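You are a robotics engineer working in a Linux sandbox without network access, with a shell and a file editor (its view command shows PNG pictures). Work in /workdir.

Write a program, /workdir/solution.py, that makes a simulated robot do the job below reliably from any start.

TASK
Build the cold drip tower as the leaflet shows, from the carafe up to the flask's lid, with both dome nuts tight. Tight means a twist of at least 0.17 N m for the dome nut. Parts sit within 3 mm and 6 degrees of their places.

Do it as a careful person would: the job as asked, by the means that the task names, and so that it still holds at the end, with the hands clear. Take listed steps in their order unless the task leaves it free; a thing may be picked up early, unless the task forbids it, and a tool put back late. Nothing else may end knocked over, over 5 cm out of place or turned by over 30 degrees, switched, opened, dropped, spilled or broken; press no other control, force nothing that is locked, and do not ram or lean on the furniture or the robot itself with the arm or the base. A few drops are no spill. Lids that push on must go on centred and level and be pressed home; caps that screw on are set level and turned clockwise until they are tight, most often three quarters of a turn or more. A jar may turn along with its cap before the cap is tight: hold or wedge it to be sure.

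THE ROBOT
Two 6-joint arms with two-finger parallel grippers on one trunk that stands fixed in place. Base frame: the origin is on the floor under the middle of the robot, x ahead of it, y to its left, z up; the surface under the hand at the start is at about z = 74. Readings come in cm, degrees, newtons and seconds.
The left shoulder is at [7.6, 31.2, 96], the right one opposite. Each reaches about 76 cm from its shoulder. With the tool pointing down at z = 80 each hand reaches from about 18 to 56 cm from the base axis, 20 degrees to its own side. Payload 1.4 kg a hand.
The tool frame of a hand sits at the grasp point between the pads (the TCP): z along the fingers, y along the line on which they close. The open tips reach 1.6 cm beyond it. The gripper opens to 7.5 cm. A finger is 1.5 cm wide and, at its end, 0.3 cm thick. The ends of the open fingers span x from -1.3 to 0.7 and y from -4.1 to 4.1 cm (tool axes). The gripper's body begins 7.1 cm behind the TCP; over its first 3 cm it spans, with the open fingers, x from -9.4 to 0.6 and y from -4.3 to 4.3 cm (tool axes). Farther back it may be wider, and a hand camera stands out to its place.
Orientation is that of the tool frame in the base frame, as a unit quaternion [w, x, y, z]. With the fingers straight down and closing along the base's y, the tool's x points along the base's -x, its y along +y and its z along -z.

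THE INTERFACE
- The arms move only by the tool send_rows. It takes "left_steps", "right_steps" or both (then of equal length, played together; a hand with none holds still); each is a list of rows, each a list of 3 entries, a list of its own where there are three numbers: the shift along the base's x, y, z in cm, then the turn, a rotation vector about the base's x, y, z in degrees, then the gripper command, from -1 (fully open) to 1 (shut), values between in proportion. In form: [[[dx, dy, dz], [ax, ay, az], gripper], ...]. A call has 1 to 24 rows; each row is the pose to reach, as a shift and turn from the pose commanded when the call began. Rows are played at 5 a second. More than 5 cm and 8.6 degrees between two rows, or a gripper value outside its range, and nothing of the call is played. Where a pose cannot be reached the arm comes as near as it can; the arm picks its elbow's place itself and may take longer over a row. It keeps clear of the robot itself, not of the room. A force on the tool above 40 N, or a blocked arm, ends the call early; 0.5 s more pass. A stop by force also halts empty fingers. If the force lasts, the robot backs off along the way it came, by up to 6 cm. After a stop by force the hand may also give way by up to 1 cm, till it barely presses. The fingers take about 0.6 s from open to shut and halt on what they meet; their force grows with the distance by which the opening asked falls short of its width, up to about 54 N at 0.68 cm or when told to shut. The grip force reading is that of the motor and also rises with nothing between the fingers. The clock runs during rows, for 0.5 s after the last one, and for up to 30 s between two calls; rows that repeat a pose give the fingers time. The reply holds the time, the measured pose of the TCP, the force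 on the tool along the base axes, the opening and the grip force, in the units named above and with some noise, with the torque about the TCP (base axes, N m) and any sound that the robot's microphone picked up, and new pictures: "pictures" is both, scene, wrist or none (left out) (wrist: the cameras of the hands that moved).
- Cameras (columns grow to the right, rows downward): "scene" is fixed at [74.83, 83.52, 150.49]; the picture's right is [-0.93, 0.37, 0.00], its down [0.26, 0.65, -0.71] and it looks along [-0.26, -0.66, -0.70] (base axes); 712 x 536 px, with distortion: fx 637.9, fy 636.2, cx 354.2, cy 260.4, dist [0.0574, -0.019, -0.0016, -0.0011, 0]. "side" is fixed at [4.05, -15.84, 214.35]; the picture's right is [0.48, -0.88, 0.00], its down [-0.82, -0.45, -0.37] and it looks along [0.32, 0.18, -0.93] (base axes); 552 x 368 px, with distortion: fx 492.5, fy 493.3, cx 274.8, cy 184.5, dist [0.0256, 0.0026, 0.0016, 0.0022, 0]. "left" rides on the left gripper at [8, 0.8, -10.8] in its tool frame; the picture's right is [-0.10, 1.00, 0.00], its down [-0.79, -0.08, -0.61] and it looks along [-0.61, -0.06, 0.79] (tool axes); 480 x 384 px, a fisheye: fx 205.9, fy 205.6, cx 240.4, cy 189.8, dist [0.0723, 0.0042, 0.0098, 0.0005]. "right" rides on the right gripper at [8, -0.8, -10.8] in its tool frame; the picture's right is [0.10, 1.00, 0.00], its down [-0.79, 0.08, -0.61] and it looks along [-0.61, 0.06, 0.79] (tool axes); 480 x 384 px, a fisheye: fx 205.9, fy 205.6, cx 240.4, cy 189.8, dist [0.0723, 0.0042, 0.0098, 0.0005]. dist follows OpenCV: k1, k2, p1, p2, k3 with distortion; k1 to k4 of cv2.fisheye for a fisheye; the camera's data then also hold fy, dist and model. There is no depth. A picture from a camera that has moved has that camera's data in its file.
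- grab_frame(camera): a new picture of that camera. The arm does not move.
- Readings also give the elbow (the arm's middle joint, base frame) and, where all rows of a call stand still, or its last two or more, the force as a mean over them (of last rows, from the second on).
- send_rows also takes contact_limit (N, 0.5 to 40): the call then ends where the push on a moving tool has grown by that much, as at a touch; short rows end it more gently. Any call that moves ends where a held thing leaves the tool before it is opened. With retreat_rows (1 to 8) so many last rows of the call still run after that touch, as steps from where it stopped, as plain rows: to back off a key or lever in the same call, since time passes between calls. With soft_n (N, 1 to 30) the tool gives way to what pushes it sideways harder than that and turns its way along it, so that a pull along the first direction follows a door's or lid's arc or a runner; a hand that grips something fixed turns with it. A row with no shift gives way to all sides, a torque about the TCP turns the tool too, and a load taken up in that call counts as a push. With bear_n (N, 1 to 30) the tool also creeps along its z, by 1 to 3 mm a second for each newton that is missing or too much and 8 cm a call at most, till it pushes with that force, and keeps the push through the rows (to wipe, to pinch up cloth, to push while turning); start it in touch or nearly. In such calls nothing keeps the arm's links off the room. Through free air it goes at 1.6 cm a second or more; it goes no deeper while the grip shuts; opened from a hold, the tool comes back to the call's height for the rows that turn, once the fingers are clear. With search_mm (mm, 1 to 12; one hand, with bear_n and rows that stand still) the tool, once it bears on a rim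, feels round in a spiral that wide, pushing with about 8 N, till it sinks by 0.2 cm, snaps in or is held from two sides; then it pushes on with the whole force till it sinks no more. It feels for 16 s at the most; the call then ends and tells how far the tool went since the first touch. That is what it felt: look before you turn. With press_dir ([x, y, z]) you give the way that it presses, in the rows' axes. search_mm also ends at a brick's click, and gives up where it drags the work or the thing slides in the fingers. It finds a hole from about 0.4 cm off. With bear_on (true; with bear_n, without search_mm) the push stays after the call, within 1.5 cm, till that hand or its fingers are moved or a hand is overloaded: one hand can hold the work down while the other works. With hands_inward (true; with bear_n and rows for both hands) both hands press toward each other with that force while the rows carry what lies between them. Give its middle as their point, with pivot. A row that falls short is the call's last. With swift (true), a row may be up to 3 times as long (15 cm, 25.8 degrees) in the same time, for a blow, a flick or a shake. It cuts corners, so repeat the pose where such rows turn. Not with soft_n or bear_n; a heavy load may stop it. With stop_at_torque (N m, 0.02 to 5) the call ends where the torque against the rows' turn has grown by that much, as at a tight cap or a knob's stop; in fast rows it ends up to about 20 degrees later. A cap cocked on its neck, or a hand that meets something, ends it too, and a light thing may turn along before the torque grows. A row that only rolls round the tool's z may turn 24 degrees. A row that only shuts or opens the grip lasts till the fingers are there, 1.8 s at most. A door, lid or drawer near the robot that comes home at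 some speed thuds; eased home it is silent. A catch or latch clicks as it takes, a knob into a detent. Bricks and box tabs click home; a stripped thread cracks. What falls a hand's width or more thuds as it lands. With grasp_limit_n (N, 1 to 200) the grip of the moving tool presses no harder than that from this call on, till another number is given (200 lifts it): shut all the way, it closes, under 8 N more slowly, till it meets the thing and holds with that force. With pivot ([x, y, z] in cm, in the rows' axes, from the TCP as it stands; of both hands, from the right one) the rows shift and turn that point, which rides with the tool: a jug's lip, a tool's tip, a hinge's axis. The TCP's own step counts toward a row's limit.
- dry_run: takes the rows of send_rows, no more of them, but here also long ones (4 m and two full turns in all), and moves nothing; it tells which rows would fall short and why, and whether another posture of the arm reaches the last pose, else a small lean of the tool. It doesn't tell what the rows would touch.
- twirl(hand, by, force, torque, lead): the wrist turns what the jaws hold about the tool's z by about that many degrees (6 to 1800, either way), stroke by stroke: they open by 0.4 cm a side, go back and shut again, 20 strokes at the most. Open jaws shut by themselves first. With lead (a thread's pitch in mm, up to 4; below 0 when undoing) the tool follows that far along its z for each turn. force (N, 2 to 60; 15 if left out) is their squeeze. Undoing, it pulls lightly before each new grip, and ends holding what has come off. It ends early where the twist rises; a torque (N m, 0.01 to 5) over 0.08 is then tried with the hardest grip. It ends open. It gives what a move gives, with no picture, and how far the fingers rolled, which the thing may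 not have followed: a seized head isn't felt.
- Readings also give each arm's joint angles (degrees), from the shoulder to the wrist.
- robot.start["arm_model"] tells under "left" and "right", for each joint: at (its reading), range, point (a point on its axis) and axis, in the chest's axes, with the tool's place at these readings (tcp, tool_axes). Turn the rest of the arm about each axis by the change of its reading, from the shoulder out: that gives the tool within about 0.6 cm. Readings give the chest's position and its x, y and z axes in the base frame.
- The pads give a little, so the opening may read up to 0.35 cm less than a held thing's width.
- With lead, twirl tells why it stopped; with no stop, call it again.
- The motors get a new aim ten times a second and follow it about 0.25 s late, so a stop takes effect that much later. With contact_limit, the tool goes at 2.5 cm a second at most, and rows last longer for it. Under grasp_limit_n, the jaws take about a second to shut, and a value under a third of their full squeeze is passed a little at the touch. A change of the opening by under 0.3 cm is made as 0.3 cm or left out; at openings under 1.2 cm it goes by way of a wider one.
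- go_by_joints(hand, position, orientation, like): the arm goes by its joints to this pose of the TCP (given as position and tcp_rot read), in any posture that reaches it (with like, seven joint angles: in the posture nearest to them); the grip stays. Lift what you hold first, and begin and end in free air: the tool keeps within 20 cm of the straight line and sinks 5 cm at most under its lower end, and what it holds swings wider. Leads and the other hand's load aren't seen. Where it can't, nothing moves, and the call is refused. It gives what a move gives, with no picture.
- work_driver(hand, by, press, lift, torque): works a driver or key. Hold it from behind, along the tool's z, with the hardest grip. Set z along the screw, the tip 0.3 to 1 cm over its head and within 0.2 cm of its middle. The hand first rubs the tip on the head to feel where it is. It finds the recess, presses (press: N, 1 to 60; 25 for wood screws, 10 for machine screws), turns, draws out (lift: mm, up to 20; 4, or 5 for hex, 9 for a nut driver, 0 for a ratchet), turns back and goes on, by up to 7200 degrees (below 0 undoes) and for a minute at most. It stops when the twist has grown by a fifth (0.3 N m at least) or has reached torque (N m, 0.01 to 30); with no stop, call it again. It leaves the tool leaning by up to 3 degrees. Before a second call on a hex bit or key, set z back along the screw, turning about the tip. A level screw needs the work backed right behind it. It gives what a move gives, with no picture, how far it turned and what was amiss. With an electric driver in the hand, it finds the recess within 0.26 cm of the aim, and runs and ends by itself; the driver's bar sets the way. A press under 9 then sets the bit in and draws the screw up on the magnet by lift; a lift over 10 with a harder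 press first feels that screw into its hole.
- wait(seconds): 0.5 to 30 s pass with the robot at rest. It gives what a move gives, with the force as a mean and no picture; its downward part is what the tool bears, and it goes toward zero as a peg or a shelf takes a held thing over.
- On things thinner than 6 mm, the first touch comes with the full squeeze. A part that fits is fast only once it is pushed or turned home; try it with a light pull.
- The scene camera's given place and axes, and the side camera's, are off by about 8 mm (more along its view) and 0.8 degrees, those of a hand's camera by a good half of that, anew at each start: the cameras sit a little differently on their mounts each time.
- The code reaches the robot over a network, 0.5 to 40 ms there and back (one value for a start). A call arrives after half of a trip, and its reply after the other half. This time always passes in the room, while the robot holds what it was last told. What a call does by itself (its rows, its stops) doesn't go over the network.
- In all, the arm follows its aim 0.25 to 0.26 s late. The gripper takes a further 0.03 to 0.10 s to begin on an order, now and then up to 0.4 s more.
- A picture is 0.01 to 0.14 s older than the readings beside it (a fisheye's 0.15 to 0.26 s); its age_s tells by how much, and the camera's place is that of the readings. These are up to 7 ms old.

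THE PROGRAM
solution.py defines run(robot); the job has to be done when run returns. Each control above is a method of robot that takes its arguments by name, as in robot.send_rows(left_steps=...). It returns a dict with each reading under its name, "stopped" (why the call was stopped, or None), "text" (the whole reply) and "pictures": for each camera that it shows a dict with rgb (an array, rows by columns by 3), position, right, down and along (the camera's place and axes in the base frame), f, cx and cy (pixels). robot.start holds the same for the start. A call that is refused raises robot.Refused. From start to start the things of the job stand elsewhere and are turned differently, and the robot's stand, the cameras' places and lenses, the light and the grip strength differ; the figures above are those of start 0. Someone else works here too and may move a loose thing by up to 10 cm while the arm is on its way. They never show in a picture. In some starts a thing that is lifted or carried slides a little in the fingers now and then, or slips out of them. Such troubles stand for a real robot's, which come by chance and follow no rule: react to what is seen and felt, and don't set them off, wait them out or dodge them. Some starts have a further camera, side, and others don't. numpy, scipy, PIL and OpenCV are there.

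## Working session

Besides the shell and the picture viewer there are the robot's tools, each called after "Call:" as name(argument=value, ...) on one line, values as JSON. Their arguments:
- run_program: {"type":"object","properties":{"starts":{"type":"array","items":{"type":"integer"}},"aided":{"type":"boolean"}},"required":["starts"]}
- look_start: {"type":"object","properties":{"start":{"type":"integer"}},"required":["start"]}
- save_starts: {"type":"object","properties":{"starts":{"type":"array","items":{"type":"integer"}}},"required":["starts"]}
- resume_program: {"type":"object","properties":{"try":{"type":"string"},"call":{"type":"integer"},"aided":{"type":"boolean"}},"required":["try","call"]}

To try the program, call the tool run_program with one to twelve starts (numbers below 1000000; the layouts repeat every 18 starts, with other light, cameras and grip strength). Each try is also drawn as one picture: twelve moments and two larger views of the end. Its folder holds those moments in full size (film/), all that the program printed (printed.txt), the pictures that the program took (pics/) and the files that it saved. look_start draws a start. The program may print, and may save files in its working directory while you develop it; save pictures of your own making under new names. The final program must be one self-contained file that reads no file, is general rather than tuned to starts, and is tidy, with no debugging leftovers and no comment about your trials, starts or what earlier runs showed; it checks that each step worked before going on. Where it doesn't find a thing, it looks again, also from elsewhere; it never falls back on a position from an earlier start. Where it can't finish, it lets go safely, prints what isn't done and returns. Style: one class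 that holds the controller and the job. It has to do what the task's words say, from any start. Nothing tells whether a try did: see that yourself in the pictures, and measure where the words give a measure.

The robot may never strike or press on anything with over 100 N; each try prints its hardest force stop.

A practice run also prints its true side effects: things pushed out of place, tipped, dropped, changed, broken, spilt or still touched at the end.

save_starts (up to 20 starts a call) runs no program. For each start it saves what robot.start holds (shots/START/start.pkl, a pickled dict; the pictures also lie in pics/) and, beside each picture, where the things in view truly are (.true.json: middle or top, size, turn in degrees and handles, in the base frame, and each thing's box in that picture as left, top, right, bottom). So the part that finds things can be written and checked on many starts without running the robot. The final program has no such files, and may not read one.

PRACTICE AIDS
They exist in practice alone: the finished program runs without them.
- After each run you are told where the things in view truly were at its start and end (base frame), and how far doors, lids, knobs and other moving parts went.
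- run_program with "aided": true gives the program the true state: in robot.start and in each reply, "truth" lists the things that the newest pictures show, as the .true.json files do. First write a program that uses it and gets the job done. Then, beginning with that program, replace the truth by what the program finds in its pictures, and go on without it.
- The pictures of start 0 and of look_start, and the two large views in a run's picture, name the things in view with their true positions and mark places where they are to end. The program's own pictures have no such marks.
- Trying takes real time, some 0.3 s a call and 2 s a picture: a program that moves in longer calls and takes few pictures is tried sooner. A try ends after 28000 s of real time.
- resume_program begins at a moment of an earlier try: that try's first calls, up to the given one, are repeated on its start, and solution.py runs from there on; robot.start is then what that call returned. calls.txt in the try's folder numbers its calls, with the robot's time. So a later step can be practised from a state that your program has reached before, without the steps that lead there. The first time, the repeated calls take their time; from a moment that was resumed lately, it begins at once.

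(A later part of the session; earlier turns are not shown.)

```bash
cd /workdir; cat dev/job.py
```

```text
from geo import *
from arm import *
from shapes import *
from vision import *
from plan import *

# ---------------------------------------------------------------- the job

SAG = 0.2
SLIDE_LEAD = np.array([2, 2, 0, 0, 0, 9])
NUT_TORQUE = 0.17

# Each arm's errors: six joint offsets, a constant twist, and a twist that wanders as the arm moves.
ARM_ERRORS = {'left': slice(0, 18), 'right': slice(18, 36)}
WANDER = np.array([0.14, 0.14, 0.14, 0.45, 0.45, 0.45])
ARM_SPREAD = np.concatenate([[0.5, 0.4, 0.4, 2.2, 1.6, 2.8], [0.25, 0.35, 0.45, 0.7, 0.7, 0.7], WANDER])
CLEAR_SHARE, SURE_SHARE, FOUND_SHARE, ABSENT_SHARE, FIND_QUALITY = 0.8, 0.66, 0.55, 0.42, 0.58
SLIP = np.diag([0.5, 0.5, 0.6, 8, 8, 4]) ** 2

# The loose parts; those that look alike are told apart together.
KIT = (['shelf', 'shelf'], ['spacer', 'spacer'], ['valve'], ['flask', 'beaker', 'carafe'], ['dish', 'collar', 'filter'],
       ['seal'], ['lid'], ['nut', 'nut'])

# Where both hands look from at first: ahead, aside, turned outward, leaned.
LOOKOUTS = ((33, 23, -12, 22), (26, 26, -5, 10), (36, 28, 10, 30), (38, 18, -20, 35))

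# Where a hand waits: ahead, aside, up, turned outward, leaned.
RESTS = ((32, 28, 104, 10, 25), (29, 42, 104, 25, 25), (36, 36, 116, 10, 48))


def spread_of(across, height, lean, spin=0.0):
    return np.diag(np.array([across, across, height, lean, lean, spin]) ** 2)


def both_ways(R):
    return np.kron(np.eye(2), R)


class TowerBuilder:
    """Builds the cold drip tower. A Kalman filter over the arms' errors and the things' poses joins all that the hand
    cameras see; every move is planned round the things as the filter has them."""

    def __init__(self, robot):
        self.robot = robot
        self.reply = robot.start
        self.random = np.random.default_rng(1)
        self.command = {side: self.reading(side) for side in SIDES}
        self.fingers = {side: -1.0 for side in SIDES}
        self.errors = np.zeros(36)
        self.P = np.diag(np.tile(ARM_SPREAD, 2) ** 2)
        self.mount = {}
        self.cast = {side: np.zeros(2) for side in SIDES}
        self.things, self.trays, self.tower, self.vacated, self.room = [], [], [], [], ROBOT

    # ------------------------------------------------------------ what is where

    def reading(self, side):
        w, x, y, z = self.reply[side + '_tcp_rot']
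        return pose(Rotation.from_quat([x, y, z, w]).as_matrix(), self.reply[side + '_position'])

    def gap(self, side):
        return float(np.clip(self.reply[side + '_finger_gap'], 0, OPEN))

    def arm_rate(self, side, T):
        """How the filter's errors twist the true tool away from a reading T."""
        H = np.zeros((6, len(self.P)))
        H[:, ARM_ERRORS[side]] = error_rates(side, T)
        return H

    def tool(self, side):
        T = self.reading(side)
        return twisted(T, self.arm_rate(side, T)[:, :36] @ self.errors)

    def aim(self, side, goal):
        """The reading at which the tool is truly at the goal."""
        T = goal
        for _ in range(2):
            T = twisted(goal, -self.arm_rate(side, T)[:, :36] @ self.errors)
        return T

    def tool_rate(self, side, point):
        T = self.reading(side)
        return lever(point - T[:3, 3]) @ self.arm_rate(side, T)

    def thing_rate(self, thing):
        H = np.zeros((6, len(self.P)))
        H[:, thing.slot] = np.eye(6)
        if thing.holder:
            H = both_ways(self.tool(thing.holder)[:3, :3]) @ H + self.tool_rate(thing.holder, thing.T[:3, 3])
        return H

    def held(self, side):
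        return next((thing for thing in self.things if thing.holder == side), None)

    def follow_hands(self):
        for thing in self.things:
            if thing.holder:
                thing.T = self.tool(thing.holder) @ thing.grip

    def admit(self, thing, spread):
        size = len(self.P)
        thing.slot = slice(size, size + 6)
        self.P = np.pad(self.P, (0, 6))
        self.P[thing.slot, thing.slot] = spread
        (self.trays if thing.name == 'tray' else self.things).append(thing)

    def loosen(self, thing, spread):
        """Allows for a thing having moved by itself."""
        R = both_ways(self.tool(thing.holder)[:3, :3].T if thing.holder else np.eye(3))
        self.P[thing.slot, thing.slot] += R @ spread @ R.T

    def loosen_tower(self, across, spin):
        H = np.zeros((len(self.P), 6))
        for thing in self.tower:
            H[thing.slot] = lever(thing.T[:3, 3] - self.tower[0].T[:3, 3])
        self.P += H @ spread_of(across, 0, 0, spin) @ H.T

    def hand_over(self, thing, side):
        """From now on the thing rides with this hand, or with none."""
        H = self.thing_rate(thing)
        if side:
            H = both_ways(self.tool(side)[:3, :3].T) @ (H - self.tool_rate(side, thing.T[:3, 3]))
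        F = np.eye(len(self.P))
        F[thing.slot] = H
        self.P = F @ self.P @ F.T
        thing.holder, thing.grip = side, inverse(self.tool(side)) @ thing.T if side else None

    def correct(self, H, information, evidence):
        PH = self.P @ H.T
        gain = PH @ np.linalg.inv(np.eye(len(H)) + information @ H @ PH)
        change = gain @ evidence
        self.P -= gain @ information @ PH.T
        self.P = (self.P + self.P.T) / 2
        self.errors += change[:36]
        for thing in self.things + self.trays:
            if thing.holder:
                thing.grip = twisted(thing.grip, change[thing.slot])
            else:
                thing.T = twisted(thing.T, change[thing.slot])
        self.follow_hands()

    def constrain(self, H, miss, spread):
        """Takes in that the twists H should make up for this miss, give or take the spread."""
        information = np.diag(np.asarray(spread, float) ** -2)
        self.correct(H, information, information @ miss)

    def wander(self, side, before):
        twist = twist_between(before, self.reading(side))
        if norm(twist[:3]) + norm(twist[3:]) / 3 < 0.03:
            return
        keep = np.exp(-norm(twist[:3]) / 20 - norm(twist[3:]) / 60) * np.repeat([0.9, 0.97], 3)
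        index = np.arange(ARM_ERRORS[side].stop - 6, ARM_ERRORS[side].stop)
        self.errors[index] *= keep
        self.P[index] *= keep[:, None]
        self.P[:, index] *= keep
        self.P[index, index] += WANDER ** 2 * (1 - keep ** 2)

    # ------------------------------------------------------------ looking

    def view(self, side):
        picture = self.robot.grab_frame(camera=side)['pictures'][side]
        self.mount.setdefault(side, inverse(self.reading(side)) @ camera_pose(picture))
        view = make_view(picture, self.tool(side) @ self.mount[side], self.cast[side])
        view.side = side
        return view

    def hand(self, side):
        return Record(T=self.tool(side), shape=hand_shape(side, round(self.gap(side), 1)))

    def blockers(self, thing):
        return [other for other in self.things if other is not thing] + [self.hand(side) for side in SIDES]

    def squash(self, thing):
        """The rubber seal gets narrower between the fingers."""
        if thing.name != 'seal' or not thing.holder:
            return np.eye(4)
        across = thing.grip[1, :3]
        return pose(np.eye(3) - max(1 - (self.gap(thing.holder) + 0.1) / HANDLING['seal'].width, 0) * np.outer(across, across))

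    def sight(self, view, thing, window=None, absent=ABSENT_SHARE):
        """Fits a thing to a picture and takes in the result. True if it is there, False if not, None if out of sight."""
        if any(within(thing, other) for other in self.things):
            return None
        H = self.thing_rate(thing) - self.tool_rate(view.side, thing.T[:3, 3])
        expected = H @ self.P @ H.T
        leeway = spread_of(0.12, 0.1, 5 / thing.shape.size, 0 if thing.shape.round else 5 / thing.shape.size)
        result = fit_thing(view, thing, expected + leeway if window is None else window, self.blockers(thing), self.squash(thing))
        if thing.holder == view.side and result and result.share < CLEAR_SHARE:
            slipped = fit_thing(view, thing, expected + SLIP, self.blockers(thing), self.squash(thing))
            if slipped and slipped.share > max(result.share + 0.12, SURE_SHARE) and slipped.count > 0.6 * result.count:
                self.loosen(thing, SLIP)
                result, expected = slipped, expected + SLIP
        if result is None or result.share < FOUND_SHARE:
            return False if result and result.count > 30 and result.share < absent else None
        ray = middle_of(thing) - view.eye[:3, 3]
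        noise = spread_of(0.001 * norm(ray), 0.001 * norm(ray), 1.5 / thing.shape.size, 1.5 / thing.shape.size)
        noise[:3, :3] += np.outer(ray, ray) * 0.004 ** 2
        soften = np.linalg.inv(np.eye(6) + result.information @ noise)
        information, evidence = soften @ result.information, soften @ result.evidence
        gains = [evidence @ S @ np.linalg.solve(np.eye(6) + information @ S, evidence) for S in (expected, expected + 9 * leeway)]
        if window is None and gains[1] - gains[0] > 20:
            if result.share < SURE_SHARE:
                return None
            self.loosen(thing, 4 * leeway)
        self.correct(H, information, evidence)
        view.eye = self.tool(view.side) @ self.mount[view.side]
        return True

    def look(self, side, *things, without=None):
        """Takes a picture, finds the camera's place from the things round it, and notes whether these things are seen."""
        view = self.view(side)

        def prominence(thing):
            ray = middle_of(thing) - view.eye[:3, 3]
            return min(thing.shape.size, 7) / max(norm(ray), 12) * (unit(ray) @ view.eye[:3, 2] > 0.45)

        landmarks = [t for t in self.things if not t.holder and not among(t, (*things, without)) and prominence(t) > 0.09]
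        for thing in sorted(landmarks, key=prominence, reverse=True)[:4]:
            seen = self.sight(view, thing)
            thing.doubted = thing.doubted if seen is None else not seen
        view.seen = [self.sight(view, thing) for thing in things]
        return view

    def missing(self, names):
        """Those of these names, each as often as it is listed, for which no thing is known."""
        known = [thing.name for thing in self.things]
        return [name for k, name in enumerate(names) if names[:k + 1].count(name) > known.count(name)]

    def standing(self, thing, rest):
        """Sets a thing down on what lies under it, and gives how well that fixes its pose."""
        inside = min([beyond(tray, thing.T[:3, 3]) for tray in self.trays] + [9.0])
        if thing.name == 'shelf':
            return spread_of(3, 0.8, 9, 10)
        level = pose(turn(swing(thing.T[:3, :3] @ rest[2, :3], UP)) @ thing.T[:3, :3], [*thing.T[:2, 3], TABLE + rest[2, 3]])
        if thing.shape.size > 15:
            thing.T = level
            return spread_of(3, 0.03, 0.1, 10)
        thing.T = level if inside < 0 else raised(level, -TRAY_FLOOR)
        return spread_of(3, 0.3, 4, 10) if abs(inside) < thing.shape.radius or rest[2, 2] < 0.9 else spread_of(3, 0.05, 0.4)

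    def find(self, view, names, centre, reach, rests_of=upright_rests):
        """Searches a picture, round a point of the table, for things of these names, and admits those that it shows."""
        blockers, options = self.blockers(None), {}
        mask = covered(view, blockers)
        for name in set(names):
            size, rests = SHAPES[name].size, rests_of(name)
            step = 0.55 if size < 8 else 1.0 if name != 'tray' else 1.5
            window = spread_of(0.8, 0.6, 8, 4) if name == 'shelf' else spread_of(0.6 * step, 0.2, 1.5, 4 * (len(rests) > 1))
            options[name] = [Record(quality=FIND_QUALITY, thing=None)]
            for _, T, rest in scan(view, name, rests, table_cells(centre[:2] - reach, centre[:2] + reach, step), step, mask):
                result = fit_thing(view, body(name, T), window, blockers)
                if result is not None and result.count > 12 + size:
                    quality = result.share * (0.4 + 0.6 * result.tint) * result.count / (result.count + 2)
                    thing = body(name, result.T)
                    if not any(overlap(thing, other) for other in self.things):
                        options[name].append(Record(quality=quality, thing=thing, rest=rest, window=window / 4))
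        choices = [choice for choice in itertools.product(*(options[name] for name in names))
                   if not any(a.thing and b.thing and overlap(a.thing, b.thing) for a, b in itertools.combinations(choice, 2))]
        for option in max(choices, key=lambda choice: sum(option.quality for option in choice)):
            if option.thing:
                self.admit(option.thing, self.standing(option.thing, option.rest))
                if not self.sight(view, option.thing, option.window):
                    self.forget(option.thing)

    def take_stock(self, view, centre, reach):
        """Forgets the loose parts that a picture shows to have left their places, and searches it for all that are missing."""
        for thing in [thing for thing in self.things if not thing.holder and not among(thing, self.tower)]:
            if norm(thing.T[:2, 3] - centre[:2]) < reach and self.sight(view, thing, absent=FOUND_SHARE) is False:
                self.forget(thing)
        for group in KIT:
            if self.missing(group):
                self.find(view, self.missing(group), centre, reach)

    def forget(self, thing):
        self.things, self.trays = ([other for other in kept if other is not thing] for kept in (self.things, self.trays))

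    # ------------------------------------------------------------ moving

    def take(self, reply):
        before = {side: self.reading(side) for side in SIDES}
        self.reply = {**self.reply, **reply}
        for side in SIDES:
            self.wander(side, before[side])
        self.follow_hands()

    def lag(self, side):
        return twist_between(self.reading(side), self.command[side])

    def play(self, paths, **options):
        """Sends each hand along its commanded poses. Tells why it was cut short, if it was."""
        count = max(map(len, paths.values()))
        for first in range(0, count, 24):
            rows, lags = {}, {side: self.lag(side) for side in paths}
            for side, path in paths.items():
                chunk = (path + path[-1:] * count)[first:min(first + 24, count)]
                twists = [twist_between(self.command[side], T).tolist() for T in chunk]
                rows[side + '_steps'] = [[twist[:3], twist[3:], self.fingers[side]] for twist in twists]
                self.command[side] = chunk[-1]
            reply = self.robot.send_rows(**rows, **options)
            self.take(reply)
            cut = reply['stopped'] or next((key for key in reply if 'out of reach' in key), None)
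            if cut:
                for side in paths:
                    self.command[side] = twisted(self.reading(side), lags[side] * (not reply['stopped']))
< truncated lines 305-637 >
...lf.height(seal, step) > 0.5 else 5), HARDEST_PRESS)
        raise RuntimeError('the seal does not go home')

    def swing_round(self, side, nut, step, tilt, azimuth, push, **options):
        """Swings the hand round a nut to this azimuth, bearing down with this force, once the fingers have opened or shut."""
        place, begin = raised(place_of(step), self.height(nut, step)), azimuth_of(self.tool(side))
        goals = [turning_pose(place, a, tilt) for a in np.linspace(begin, azimuth, 2 + int(abs(azimuth - begin) / 19))[1:]]
        rows = [twisted(self.aim(side, raised(T, SAG)), give(side, T, -push * UP)) for T in goals]
        self.drive({side: [self.command[side]] + rows + rows[-1:]}, swift=True, **options)

    def screw(self, side, nut, step):
        """Turns a nut down stroke by stroke, until it takes more than the twist that is asked for."""
        stroke = widest_stroke(side, place_of(step), self.obstacles(None, nut))
        self.make_way(side, [turning_pose(place_of(step), a, stroke.tilt) for a in np.linspace(stroke.first, stroke.last, 7)])
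        tilt, twists, idle = 180 - lean_of(self.tool(side)), [], []
        for _ in range(3600 // max(stroke.span, 60)):
            begin, low = azimuth_of(self.tool(side)), self.height(nut, step) < 0.25
            self.fingers[side] = 1.0
            for azimuth in np.linspace(begin, stroke.last, 2 + int(low * abs(begin - stroke.last) / 38))[1:]:
                self.swing_round(side, nut, step, tilt, azimuth, 1.5, grasp_limit_n=200 if low else nut.how.squeeze)
                (twists if low else idle).append(self.reply[side + '_torque'][2])
                self.note_stroke(side, nut, step, None)
                if np.median(([0] * 3 + twists)[-3:]) - np.median(idle or [0.05]) > NUT_TORQUE + 0.05:
                    return
            self.hand_over(nut, None)
            self.fingers[side], tilt = 1 - 2 * nut.how.opened / OPEN, stroke.tilt
            self.swing_round(side, nut, step, tilt, stroke.first, 0)
            self.loosen(nut, spread_of(0.03, 0.06, 0.5))
            if self.look(side, step.support, nut).seen[1] is False:
                nut.doubted = True
                raise RuntimeError('the nut has come off its rod')
            self.settle(side, turning_pose(raised(place_of(step), self.height(nut, step)), stroke.first, tilt), 0.2, 0.2)
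        raise RuntimeError('the nut does not get tight')

    def let_go(self, side, thing):
        self.hand_over(thing, None)
        self.set_fingers(side, thing.how.released)
        self.glide(side, leaving(thing, thing.how, self.tool(side)), 2.0)

    def check_seat(self, side, thing, step):
        """Looks at a thing that has been let go, to see that it is over its place."""
        thing.T = twisted(thing.T, self.misfit(thing, raised(place_of(step), step.short * (thing.name == 'seal'))) / 2)
        window = spread_of(0.12, 0.15 + abs(self.height(thing, step)) / 2, 1.5, 0 if thing.shape.round else 1)
        self.loosen(thing, window)
        seen = [self.sight(self.look(camera, step.support, without=thing), thing, window) for camera in (side, OTHER[side])]
        miss = self.misfit(thing, place_of(step))
        thing.doubted = True not in seen and not within(thing, step.support)
        if thing.doubted or norm(miss[:2]) > 0.4 or norm(miss[3:]) > (12 if thing.name == 'seal' else 5):
            raise RuntimeError(f'the {thing.name} does not sit in its place')

    def in_seat(self, step):
        """The part that stands in the seat of this step, if one does."""
        for thing in self.things:
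            miss = self.misfit(thing, place_of(step))
            if thing.name == step.name and not thing.holder and norm(miss[:2]) < 0.4 and abs(miss[2]) < step.short + 0.4:
                return thing if norm(miss[3:]) < (15 if thing.name == 'seal' else 5) else None
        return None

    def add_part(self, step):
        """Does one step of the leaflet, or what is left of it."""
        thing = self.in_seat(step)
        if thing is None:
            thing = self.fetch(step)
            side = thing.holder
            self.seat(side, thing, step)
        else:
            side = min(sides_for(step, self.obstacles(None, thing)), key=lambda side: norm(self.tool(side)[:3, 3] - thing.T[:3, 3]))
        if thing.name == 'nut':
            if not thing.holder:
                self.reach_nut(side, thing, step)
            self.screw(side, thing, step)
        if thing.holder or thing.name == 'nut':
            self.let_go(side, thing)
            self.check_seat(side, thing, step)
        if thing.name == 'seal':
            self.press_home(side, thing, step)
        if self.height(thing, step) > 0.3:
            raise RuntimeError(f'the {thing.name} is not down in its place')
        self.tower.append(thing)

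    def reach_nut(self, side, nut, step):
        """Brings the open fingers round a nut that sits on its rod."""
        stroke = widest_stroke(side, place_of(step), self.obstacles(None, nut))
        T = turning_pose(nut.T, stroke.first, stroke.tilt)
        nut.how = HANDLING['nut']
        self.make_way(side, [T, raised(T, 4)])
        self.travel(side, raised(T, 3.5), nut.how.opened)
        self.look(side, step.support, nut)
        self.settle(side, turning_pose(nut.T, stroke.first, stroke.tilt), 0.2, 0.2)

    # ------------------------------------------------------------ setting things right

    def find_again(self, thing):
        """Looks for a thing that may have moved: where it was, then round there, then all over the table."""
        side, spot = nearer_side(thing.T[:3, 3]), thing.T[:3, 3]
        window = spread_of(0.8, 0.8, 10, 5) if spot[2] > TABLE + 1 else spread_of(0.8, 0.2, 4, 5)
        self.loosen(thing, window)
        view = self.survey_from(side, spot, 0, without=thing)
        if view and self.sight(view, thing, window):
            thing.doubted = False
            return
        self.forget(thing)
        self.search(spot, view)

    def find_tower(self):
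        """Finds the base anew, and takes what is built on it along."""
        base = self.tower[0]
        for swerve, side in itertools.product((0, 30, -30), SIDES):
            view = self.survey_from(side, base.T[:3, 3], swerve, height=32)
            loose = [thing for thing in self.things if not among(thing, self.tower)]
            self.things = list(loose)
            if view:
                self.find(view, ['base'], base.T[:3, 3], 15)
            found, self.things = self.things[len(loose):], loose + self.tower
            if found:
                motion = twisted(base.T, self.misfit(base, found[0].T)) @ inverse(base.T)
                for thing in self.tower:
                    thing.T, thing.doubted = motion @ thing.T, False
                self.loosen_tower(0.4, 1.5)
                self.sight(view, base)
                return
        raise RuntimeError('cannot find the base')

    def lose(self, side, thing):
        """Frees a thing that has slid or fallen out of the fingers, and expects it right below them."""
        self.hand_over(thing, None)
        self.set_fingers(side, thing.how.opened)
        step = next_step(self.tower)
        floor = place_of(step)[2, 3] if norm(self.misfit(thing, place_of(step))[:2]) < 1.5 else TABLE + TRAY_FLOOR
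        thing.T[2, 3], thing.doubted = min(floor, thing.T[2, 3]), True

    def recover(self):
        """Lets go of what is not properly held, and finds again what has left its known place."""
        for side in SIDES:
            thing = self.held(side)
            if thing and not self.holding(side):
                self.lose(side, thing)
            elif thing and thing.doubted:
                self.loosen(thing, SLIP)
                thing.doubted = not self.look(side, thing).seen[0]
        if self.tower[0].doubted:
            self.find_tower()
        for thing in [thing for thing in self.things if thing.doubted and not thing.holder and not among(thing, self.tower)]:
            self.find_again(thing)
        self.search(self.tower[0].T[:3, 3])

    def persist(self, task, *arguments):
        """Does a task; after each trouble it takes stock and goes at it again."""
        for attempt in range(7):
            try:
                self.recover()
                return task(*arguments)
            except (RuntimeError, self.robot.Refused) as trouble:
                self.note(trouble)
                last = trouble
        raise RuntimeError(last)

    def note(self, trouble):
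        print('Trying again:', trouble)

    # ------------------------------------------------------------ bringing the base within reach

    def move_base(self):
        """Slides the base by its rods to where the hands can reach all of the tower, if they cannot where it stands."""
        base = self.tower[0]
        choice = choose_site(base, [thing for thing in self.things if thing is not base], self.trays, self.scene)
        if choice is None:
            return
        site, holds = choice
        self.make_way('left', [backed(rod_pose('left', base.T, holds['left']), distance) for distance in (0, 5)])
        for side in SIDES:
            self.travel(side, backed(rod_pose(side, base.T, holds[side]), 4), ROD_OPENING)
        for distance, side in itertools.product((1.0, 0.0), SIDES):
            if self.look(side, base).seen[0] is False:
                base.doubted = True
                raise RuntimeError('the base is not where it was')
            self.settle(side, backed(rod_pose(side, base.T, holds[side]), distance), 0.2, 0.5)
        try:
            self.set_both_fingers(0, grasp_limit_n=200)
            if not all(0.3 < self.gap(side) < 1.9 for side in SIDES):
                raise RuntimeError('the fingers missed the rods')
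            self.slide(base, site, holds)
        finally:
            base.doubted = True
            self.set_both_fingers(ROD_OPENING)
            self.drive({side: eased_steps([T, raised(backed(T, 4), 1)], 2.0) for side, T in self.command.items()})

    def set_both_fingers(self, gap, **options):
        self.fingers = dict.fromkeys(SIDES, 1 - 2 * gap / OPEN)
        self.drive({side: [self.command[side]] * 3 for side in SIDES}, **options)

    def slide(self, base, site, holds):
        """Takes much of the base's weight with both hands, slides it to the site, and lets it down without strain."""
        leads = {side: self.lag(side) for side in SIDES}

        def move(stages):
            self.drive({side: [twisted(leaning_on(side, self.aim(side, rod_pose(side, T, holds[side])), lift * UP), leads[side])
                               for T, lift in stages + stages[-1:]] for side in SIDES})
            rods = [np.array([T[:3, 3] * [1, 1, 0] for T in poses])
                    for poses in zip(*((rod_pose(side, base.T, holds[side]), self.tool(side)) for side in SIDES))]
            (middle, span), (new_middle, new_span) = ((pair.mean(0), pair[0] - pair[1]) for pair in rods)
            base.T = shifted(about(middle, swing(span, new_span)) @ base.T, new_middle - middle)
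            self.note_carry(holds)

        move([(base.T, share * BASE_LIFT) for share in (0.25, 0.5, 0.75, 1)])
        move([(T, BASE_LIFT) for T in steps_between(base.T, site, 0.6, 2.5)])
        move([(T, BASE_LIFT) for T in steps_between(site, twisted(site, np.clip(twist_between(base.T, site), -SLIDE_LEAD, SLIDE_LEAD)), 0.5, 2)])
        move([(base.T, share * BASE_LIFT) for share in (1, 0.7, 0.4, 0)])

    # ------------------------------------------------------------ the whole job

    def calibrate(self, view):
        self.cast[view.side] = table_chroma(view)
        view.tone[..., 1:] -= self.cast[view.side]
        self.mount[view.side] = fit_mount(view, self.mount[view.side], self.gap(view.side))
        view.eye = self.tool(view.side) @ self.mount[view.side]

    def survey(self):
        """Finds the base and the trays from above the rods, then the parts on each tray."""
        self.drive({side: eased_steps([T, pose(tool_axes(0, 25), [*T[:2, 3], 106])], 4.0) for side, T in self.command.items()})
        for count, (x, y, azimuth, tilt) in enumerate(LOOKOUTS):
            goals = {side: pose(tool_axes(azimuth * sign, tilt), [x, 5 + y * sign, 106]) for side, sign in OUTWARD.items()}
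            self.drive({side: eased_steps([self.command[side], T], 4.0) + [T] for side, T in goals.items()})
            for side in SIDES:
                view = self.view(side)
                if count == 0:
                    self.calibrate(view)
                for thing in self.things:
                    self.sight(view, thing)
                if self.missing(['base']):
                    self.find(view, ['base'], np.array([50, 6]), 26)
                if not any(tray.T[1, 3] * OUTWARD[side] > 0 for tray in self.trays):
                    self.find(view, ['tray'], np.array([48, 5 + 30 * OUTWARD[side]]), 24)
            if self.things and len(self.trays) == 2:
                break
        else:
            raise RuntimeError('cannot find the base and the two trays')
        self.tower = self.things[:1]
        self.trays.sort(key=lambda tray: -tray.T[1, 3])
        self.room = room_round(self.trays[1])
        for side, tray, groups in zip(SIDES, self.trays, (KIT[3:7], KIT[:3] + KIT[7:])):
            view = self.survey_from(side, tray.T[:3, 3], 0)
            for group in groups if view else ():
                self.find(view, group, tray.T[:3, 3] + [3, 0, 0], 28 if group[0] == 'shelf' else 20)
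        self.search(self.trays[1].T[:3, 3] + [12, 0, 0])

    def withdraw(self):
        """Stands down whatever is still held, and takes both hands well away from the tower."""
        for side in SIDES:
            try:
                thing = self.held(side)
                if thing and self.holding(side):
                    scene = self.obstacles(None, thing)
                    spots = spots_for(thing, [other for other in self.things if other is not thing], self.trays, self.vacated)
                    steps = [step_aside(thing.name, spot) for spot in spots[:30]]
                    for step in sorted(steps, key=lambda step: -seat_pose(side, thing, thing.how, thing.grip, step, scene)[0])[:1]:
                        self.stand(thing, step)
                self.rest(side, self.obstacles(side))
            except (RuntimeError, self.robot.Refused) as trouble:
                print(f'The {side} hand stays where it is:', trouble)

    def build(self):
        try:
            self.survey()
            if len(self.tower) == 1:
                self.persist(self.move_base)
            while len(self.tower) <= len(LEAFLET):
                self.persist(self.add_part, next_step(self.tower))
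            print('The tower is built.')
        except (RuntimeError, self.robot.Refused) as trouble:
            print(f'Stopped: {trouble}. Not done:', ', '.join(name for name, *_ in LEAFLET[max(len(self.tower) - 1, 0):]))
        self.withdraw()
```

```bash
cd /workdir; sed -n 303,640p dev/job.py
```

```text
                for side in paths:
                    self.command[side] = twisted(self.reading(side), lags[side] * (not reply['stopped']))
                return cut
        return None

    def drive(self, paths, **options):
        cut = self.play(paths, **options)
        if cut:
            raise RuntimeError(cut)

    def glide(self, side, goals, strides):
        """Moves through true poses of the tool in straight legs, and comes to rest."""
        rows = eased_steps([self.command[side]] + [self.aim(side, T) for T in goals], strides)
        self.drive({side: rows + rows[-1:]})

    def approach(self, side, goal, lead=None, stride=0.8):
        """Goes to a true pose nearby. The command keeps its present lead over the soft joints, or takes this one."""
        target = twisted(self.aim(side, goal), self.lag(side) if lead is None else lead)
        self.drive({side: steps_between(self.command[side], target, stride, 3) + [target]})

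    def settle(self, side, goal, across, height):
        for _ in range(3):
            miss = twist_between(self.tool(side), goal)
            if norm(miss[:2]) > across or abs(miss[2]) > height or norm(miss[3:]) > 1.5:
                self.approach(side, goal)

    def wiggle(self, side, goal, lead, push, radius):
        """Bears down at a pose with this force and circles round it."""
        centre = twisted(self.aim(side, goal), lead + give(side, goal, -push * UP))
        swell = radius * np.array([0, 0.6, 1, 1, 1, 1, 1, 1, 0.8, 0.6, 0.3, 0, 0])
        self.drive({side: steps_between(self.command[side], centre, 0.5, 3)
                    + [shifted(centre, r * toward(70 * k)) for k, r in enumerate(swell)]})

    def set_fingers(self, side, gap, **options):
        self.fingers[side] = float(np.clip(1 - 2 * gap / OPEN, -1, 1))
        self.play({side: [self.command[side]]}, **options)

    def scene(self, *balls):
        return Record(balls=np.vstack(balls), room=self.room, errors={side: self.errors[ARM_ERRORS[side]] for side in SIDES})

    def obstacles(self, side, *ignored):
        """All that this hand must keep off; without a side, the arms are left out."""
        balls = balls_of([t for t in self.things if not among(t, ignored) and not (side and t.holder == side)])
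        return self.scene(balls, *[arm_balls(other, self.tool(other), self.gap(other)) for other in SIDES if side and other != side])

    def travel(self, side, goal, gap=None, stop_outside=False):
        """Takes the hand, and what it holds, to a pose by a free route; an empty hand takes this gap on the way.
        Into and out of narrow places it goes straight and slowly, and it may be asked to stop before the last of them."""
        scene, load = self.obstacles(side), self.held(side)
        gaps = {self.gap(side), self.gap(side) if gap is None else gap}

        def room_at(T, widths=gaps):
            found = [clearances(side, T, width, scene, load) for width in widths]
            return min(room.min() for room, _ in found), found[0][1]

        start = self.tool(side)
        first, last = way_out(start, lambda T: room_at(T, [self.gap(side)])), way_out(goal, room_at)
        route = find_route(first, last, room_at, self.random)
        if route is None:
            raise RuntimeError(f'the {side} hand finds no free way')
        legs = [(T, 3.6 if load else 4.8) for T in route] + [(goal, 2.2)] * (pose_distance(last, goal) > 0 and not stop_outside)
        if pose_distance(start, first) > 0 and gap is not None:
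            self.glide(side, [first], 2.2)
        elif pose_distance(start, first) > 0:
            legs.insert(0, (first, 2.2))
        if gap is not None:
            self.fingers[side] = 1 - 2 * gap / OPEN
        self.glide(side, *zip(*legs))

    def rest(self, side, scene):
        """Takes a hand back to its own side, well away from what is in the scene."""
        places = [pose(tool_axes(azimuth * OUTWARD[side], tilt), [x, y * OUTWARD[side], z]) for x, y, z, azimuth, tilt in RESTS]
        self.travel(side, max(places, key=lambda T: min(clearances(side, T, self.gap(side), scene)[0].min(), 2 * ROUTE_GAP)))

    def clear_of(self, side, T, scene):
        gaps, margin = clearances(side, T, self.gap(side), scene)
        return gaps.min() > ROUTE_GAP and margin > 2 * MARGIN_NEEDED

    def make_way(self, side, poses):
        """Takes the other hand out of the way of these poses."""
        scene = self.scene(*[arm_balls(side, T, OPEN) for T in poses])
        if clearances(OTHER[side], self.tool(OTHER[side]), self.gap(OTHER[side]), scene)[0].min() < ROUTE_GAP:
            self.rest(OTHER[side], scene)

    def viewpoint(self, side, spot, swerve, dip, distance, aside=0):
        """The pose from which a camera sees a spot past its fingers, looking so far round from the arm's line and down."""
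        bearing = heading(spot - SHOULDERS[side]) + swerve
        axes = tool_axes(bearing + aside, 73 - 0.93 * dip)
        eye = spot - distance * unit(toward(bearing) - np.tan(np.radians(dip)) * UP)
        return pose(axes, eye - axes @ self.mount[side][:3, 3])

    def survey_from(self, side, spot, swerve, height=18, without=None):
        """Looks down on a part of the table from above all that may stand there unseen."""
        side = OTHER[side] if self.held(side) else side
        scene = self.obstacles(None)
        ways = itertools.product((0, 15, -15, 30, -30), (56, 48, 63, 40), (37, 43, 50, 57))
        for T in (self.viewpoint(side, spot, swerve + more, dip, distance) for more, dip, distance in ways):
            if T[2, 3] > TABLE + height and self.clear_of(side, T, scene):
                self.make_way(side, [T])
                self.travel(side, T, OPEN)
                return self.look(side, without=without)
        return None

    def search(self, spot, view=None):
        """Looks for the missing parts: round this spot first, then all over the table, and from more than one side."""
        if view:
            self.take_stock(view, spot, 16)
        spots = [spot] + [thing.T[:3, 3] for thing in self.trays + self.tower[:1]]
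        for swerve, spot in itertools.product((0, 35, -35), spots):
            if not self.missing(sum(KIT, [])):
                return
            view = self.survey_from(nearer_side(spot), np.append(spot[:2], TABLE), swerve)
            if view:
                self.take_stock(view, spot, 28)
        if self.missing(sum(KIT, [])):
            raise RuntimeError('cannot find: ' + ', '.join(self.missing(sum(KIT, []))))

    def watch(self, side, poses, spot, radius):
        """Posts the other hand where its camera sees a spot from the side, while this one works at these poses."""
        watcher, worker = OTHER[side], Record(T=poses[0], shape=hand_shape(side, round(self.gap(side), 1)))
        fixed = [thing for thing in self.things if not thing.holder]
        scene = self.scene(balls_of(fixed), *[arm_balls(side, T, OPEN) for T in poses + [self.tool(side)]])
        first = unit(spot - apply(poses[0], self.mount[side][:3, 3]))

        def merit(T):
            eye = apply(T, self.mount[watcher][:3, 3])
            ray = unit(spot - eye)
            return norm(np.cross(ray, first)) * 22 / max(norm(spot - eye), 22) * (0.7 + 0.3 * min(-ray[2] / 0.3, 1))

        def openness(T):
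            camera = T @ self.mount[watcher]
            across = unit(np.cross(spot - camera[:3, 3], UP))
            points = np.array([spot + radius * a * across + b * UP for a in (-1.1, 1.1) for b in (-0.5, 0.5, 1.5)])
            own = Record(T=T, shape=hand_shape(watcher, round(self.gap(watcher), 1)))
            framed = unit(points - camera[:3, 3]) @ camera[:3, 2] > 0.72
            return 0.2 + 0.8 * np.mean(framed & ~hidden(camera[:3, 3], points, fixed + [worker, own]))

        here = self.tool(watcher)
        best = (1.3 * merit(here) * openness(here), here) if self.clear_of(watcher, here, scene) else (0, None)
        candidates = [self.viewpoint(watcher, spot, *how)
                      for how in itertools.product(range(-75, 76, 15), (8, 20, 32), (21, 25, 30, 36), (-25, 0, 25))]
        for value, T in sorted(((merit(T), T) for T in candidates), key=lambda pair: -pair[0]):
            if value > best[0] and self.clear_of(watcher, T, scene):
                best = max(best, (value * openness(T), T), key=lambda pair: pair[0])
        if best[1] is None:
            self.rest(watcher, scene)
        elif best[1] is not here:
            self.travel(watcher, best[1])

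    # ------------------------------------------------------------ picking up

    def pick(self, plan):
        side, thing, how, grasp = plan.side, plan.thing, plan.how, plan.grasp
        self.make_way(side, [thing.T @ grasp, raised(thing.T @ grasp, 8)])
        self.travel(side, standoff(thing, thing.T @ grasp), how.opened)
        self.loosen(thing, spread_of(0.15, 0, 0, 0 if thing.shape.round else 1))
        thing.doubted = True
        if not self.look(side, thing).seen[0]:
            raise RuntimeError(f'the {thing.name} is not where it was')
        self.settle(side, standoff(thing, thing.T @ grasp), 0.3, 1.0)
        self.approach(side, 0.8 * thing.T @ grasp + 0.2 * standoff(thing, thing.T @ grasp), stride=1.2)
        if self.look(side, thing).seen[0] is False:
            raise RuntimeError(f'the {thing.name} has moved')
        self.settle(side, thing.T @ grasp, 0.15, 0.12)
        self.set_fingers(side, how.width + 2.5 if how.inside else 0, grasp_limit_n=how.squeeze)
        self.drive({side: [self.command[side]] * 2})
        thing.how, thing.width, home = how, self.gap(side), thing.T
        if abs(thing.width - how.width) > (1.4 if thing.name == 'seal' else 0.8):
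            self.set_fingers(side, how.opened)
            raise RuntimeError(f'the fingers missed the {thing.name}')
        self.hand_over(thing, side)
        self.loosen(thing, spread_of(0.2, 0.15, 2.5) if thing.shape.round else spread_of(0.3, 0.25, 5, 3))
        self.glide(side, [raised(self.tool(side), 4.5)], 1.5)
        if not self.look(side, thing).seen[0] or not self.holding(side):
            self.glide(side, [raised(self.tool(side), -4.3)], 1.5)
            self.let_go(side, thing)
            raise RuntimeError(f'the {thing.name} is not in the hand as it should be')
        thing.doubted = False
        if home[2, 3] < TABLE + 2 and lean_of(home) < 12:
            self.vacated.append((thing.name, home))

    def holding(self, side):
        """Whether the fingers still stand as they did on what they took."""
        thing = self.held(side)
        return abs(self.gap(side) - thing.width) < (1.0 if thing.name == 'seal' or thing.how.inside else 0.6)

    def fetch(self, step):
        """Gets the part for a step into a hand that can finish the step, and gives it."""
        for _ in range(4):
            thing = self.held('left') or self.held('right')
            spare = [thing] if thing else [other for other in self.things if other.name == step.name and not among(other, self.tower)]
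            scenes = [self.obstacles(None, other) for other in spare]
            sides = sides_for(step, scenes[0])
            if thing:
                options = [Record(thing=thing, how=thing.how, side=thing.holder, grasp=inverse(thing.grip), picking=3.0, dislike=0.0)]
                plans = [plan_transfer(options * (thing.holder in sides and thing.how is HANDLING[step.name]), step, scenes[0])]
            else:
                plans = [plan_transfer(grasps_on(other, [HANDLING[step.name]], sides, scene), step, scene)
                         for other, scene in zip(spare, scenes)]
            plan = max(plans, key=lambda plan: plan.score)
            for other, scene in zip(spare, scenes):
                if plan.worst < (0.2 if thing else 0.7):
                    spots = spots_for(other, [t for t in self.things if t is not other], self.trays, self.vacated)
                    relay = plan_relay(options if thing else grasps_on(other, makeshifts(step.name), SIDES, scene), spots, sides, step, scene)
                    plan = relay if relay.worst > plan.worst + 0.15 else plan
            if plan.worst <= 0:
                break
            if not thing:
                self.pick(plan)
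            if not plan.aside:
                return plan.thing
            self.stand(plan.thing, plan.aside)
        raise RuntimeError(f'no hand can take the {step.name} to its place')

    def stand(self, thing, step):
        """Stands a held part on a free spot."""
        side = thing.holder
        score, T = seat_pose(side, thing, thing.how, thing.grip, step, self.obstacles(None, thing))
        if score < 0:
            raise RuntimeError(f'the {thing.name} cannot be stood aside')
        self.make_way(side, [T, raised(T, 8)])
        self.travel(side, raised(T, 3.5))
        for height in (1.0, 0.4, -0.15):
            self.look(side, thing)
            self.approach(side, self.above(thing, step, height), stride=0.5)
        self.let_go(side, thing)
        self.loosen(thing, spread_of(0.2, 0.15, 3, 0 if thing.shape.round else 2))
        thing.doubted = not self.look(side, thing).seen[0]

    # ------------------------------------------------------------ putting in place

    def misfit(self, thing, place):
        """The twist, about the thing's origin, that takes it to a place."""
        twist = twist_between(thing.T, place)
        twist[3:] = swing(thing.T[:3, 2], place[:3, 2])
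        if not thing.shape.round:
            twist[5] = wrap(heading(place[:3, 0]) - heading(thing.T[:3, 0]), 180)
        return twist

    def height(self, thing, step):
        return thing.T[2, 3] - place_of(step)[2, 3]

    def above(self, thing, step, height):
        """The tool's pose that has a held thing so high over its place."""
        return twisted(thing.T, self.misfit(thing, raised(place_of(step), height))) @ inverse(thing.grip)

    def inspect(self, side, thing, support):
        """Looks at a thing and its support with both cameras."""
        if thing.holder and not self.holding(side):
            raise RuntimeError(f'the {thing.name} has left the fingers')
        seen = list(zip(*(self.look(camera, support, thing).seen for camera in (side, OTHER[side]))))
        for one, results in zip((support, thing), seen):
            if False in results and True not in results:
                one.doubted = True
                raise RuntimeError(f'the {one.name} is not to be seen where it should be')

    def seat(self, side, thing, step):
        score, T = seat_pose(side, thing, thing.how, thing.grip, step, self.obstacles(None, thing))
        if score < 0:
            raise RuntimeError(f'the {thing.name} cannot be brought to its place')
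        self.watch(side, [raised(T, step.entry), raised(T, step.entry + 3), T] + leaving(thing, thing.how, T),
                   place_of(step)[:3, 3] + step.entry * UP, thing.shape.radius if thing.shape.round else 7)
        self.travel(side, raised(T, step.entry + 2), stop_outside=True)
        self.loosen(thing, spread_of(0.15, 0.15, 2, 0 if thing.shape.round else 1.5))
        self.inspect(side, thing, step.support)
        for attempt in range(3):
            self.line_up(side, thing, step)
            lead = self.lag(side)
            if self.sink(side, thing, step, lead):
                if thing.how.press:
                    self.press(side, self.tool(side), thing.how.press, lead)
                return self.approach(side, self.tool(side), lead)
        raise RuntimeError(f'the {thing.name} does not go in')

    def line_up(self, side, thing, step):
        """Comes down on the mouth of the seat in short legs, each of which makes up for what the cameras show."""
        if self.height(thing, step) < step.entry + 0.5:
            self.glide(side, [raised(self.tool(side), step.entry + 2 - self.height(thing, step))], 1.5)
        self.glide(side, [self.above(thing, step, step.entry + height) for height in (2.2, 1.5)], 2.2)
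        self.inspect(side, thing, step.support)
        for height in (0.7, 0.5, 0.4, 0.35):
            self.approach(side, self.above(thing, step, step.entry + height))
            self.inspect(side, thing, step.support)
            miss = self.misfit(thing, place_of(step))
            if norm(miss[:2]) < 0.1 and norm(miss[3:]) < 1.5 and -miss[2] < step.entry + 0.9:
                break

    def sink(self, side, thing, step, lead):
        """Lets a thing down into its seat. False if it sticks on the way."""
        height, stalls = self.height(thing, step), 0
        while stalls < 3:
            if stalls:
                self.wiggle(side, self.above(thing, step, height), lead, 1.5 + 1.5 * stalls, 0.1 + 0.15 * stalls)
            else:
                goal = max(step.entry - 0.7 if height > step.entry - 0.3 else height - 4, step.short - 0.7, -0.3)
                self.approach(side, self.above(thing, step, goal), lead, 0.5)
            self.loosen(thing, spread_of(0.08, 0.1, 1.5))
            self.inspect(side, thing, step.support)
            before, height = height, self.height(thing, step)
            if height < step.short + 0.15 or stalls and height < step.short + np.clip(0.4 * (step.entry - step.short), 0.25, 0.6):
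                return True
            stalls = 0 if before - height > 0.3 else stalls + 1
        return False

    def press(self, side, T, force, lead):
        """Bears down at a true pose with this force, or with what the joints' range allows, and eases off again."""
        ramp = [twisted(leaning_on(side, self.aim(side, T), -newtons * UP), lead * [1, 1, 0, 1, 1, 1])
                for newtons in np.linspace(0, force, 2 + int(force / 2))]
        ramp = list(itertools.takewhile(lambda A: posture(side, A) and posture(side, A).margin > 1, ramp))
        self.play({side: steps_through([self.command[side]] + ramp + ramp[-1:] * 3 + ramp[::-2], 2.0, 4)})

    def press_home(self, side, seal, step):
        """Presses the seal home with the fingertips: first across its middle, then on the side that stays high."""
        force = 13.0
        for _ in range(8):
            before, slope = self.height(seal, step), (step.support.T[:3, 2] - seal.T[:3, 2]) * [1, 1, 0]
            lean = np.degrees(norm(slope))
            if before < 0.2 and lean < 3.5:
                return
            offset, gap = (1.7 * unit(slope), 0.0) if lean > 4 or lean > 2 and before < 0.6 else (np.zeros(3), 3.0)
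            point = apply(seal.T, seal.shape.height * UP + offset @ seal.T[:3, :3])
            comfort, T = pressing_pose(side, point, gap, force, self.obstacles(None, seal))
            if comfort < 0:
                break
            self.watch(side, [T, raised(T, 3), leaning_on(side, T, -force * UP)], point, seal.shape.radius)
            self.travel(side, raised(T, 1.5), gap)
            self.inspect(side, seal, step.support)
            self.settle(side, raised(T, 0.5), 0.12, 0.3)
            lead = self.lag(side)
            self.press(side, raised(T, -before / 2), force, lead)
            self.approach(side, raised(T, 2.0), lead)
            seal.T = twisted(seal.T, self.misfit(seal, place_of(step)) / 2)
            self.loosen(seal, spread_of(0.1, 0.1 + before / 2, 5))
            self.inspect(side, seal, step.support)
            force = min(force + (2 if before - self.height(seal, step) > 0.5 else 5), HARDEST_PRESS)
        raise RuntimeError('the seal does not go home')

    def swing_round(self, side, nut, step, tilt, azimuth, push, **options):
```

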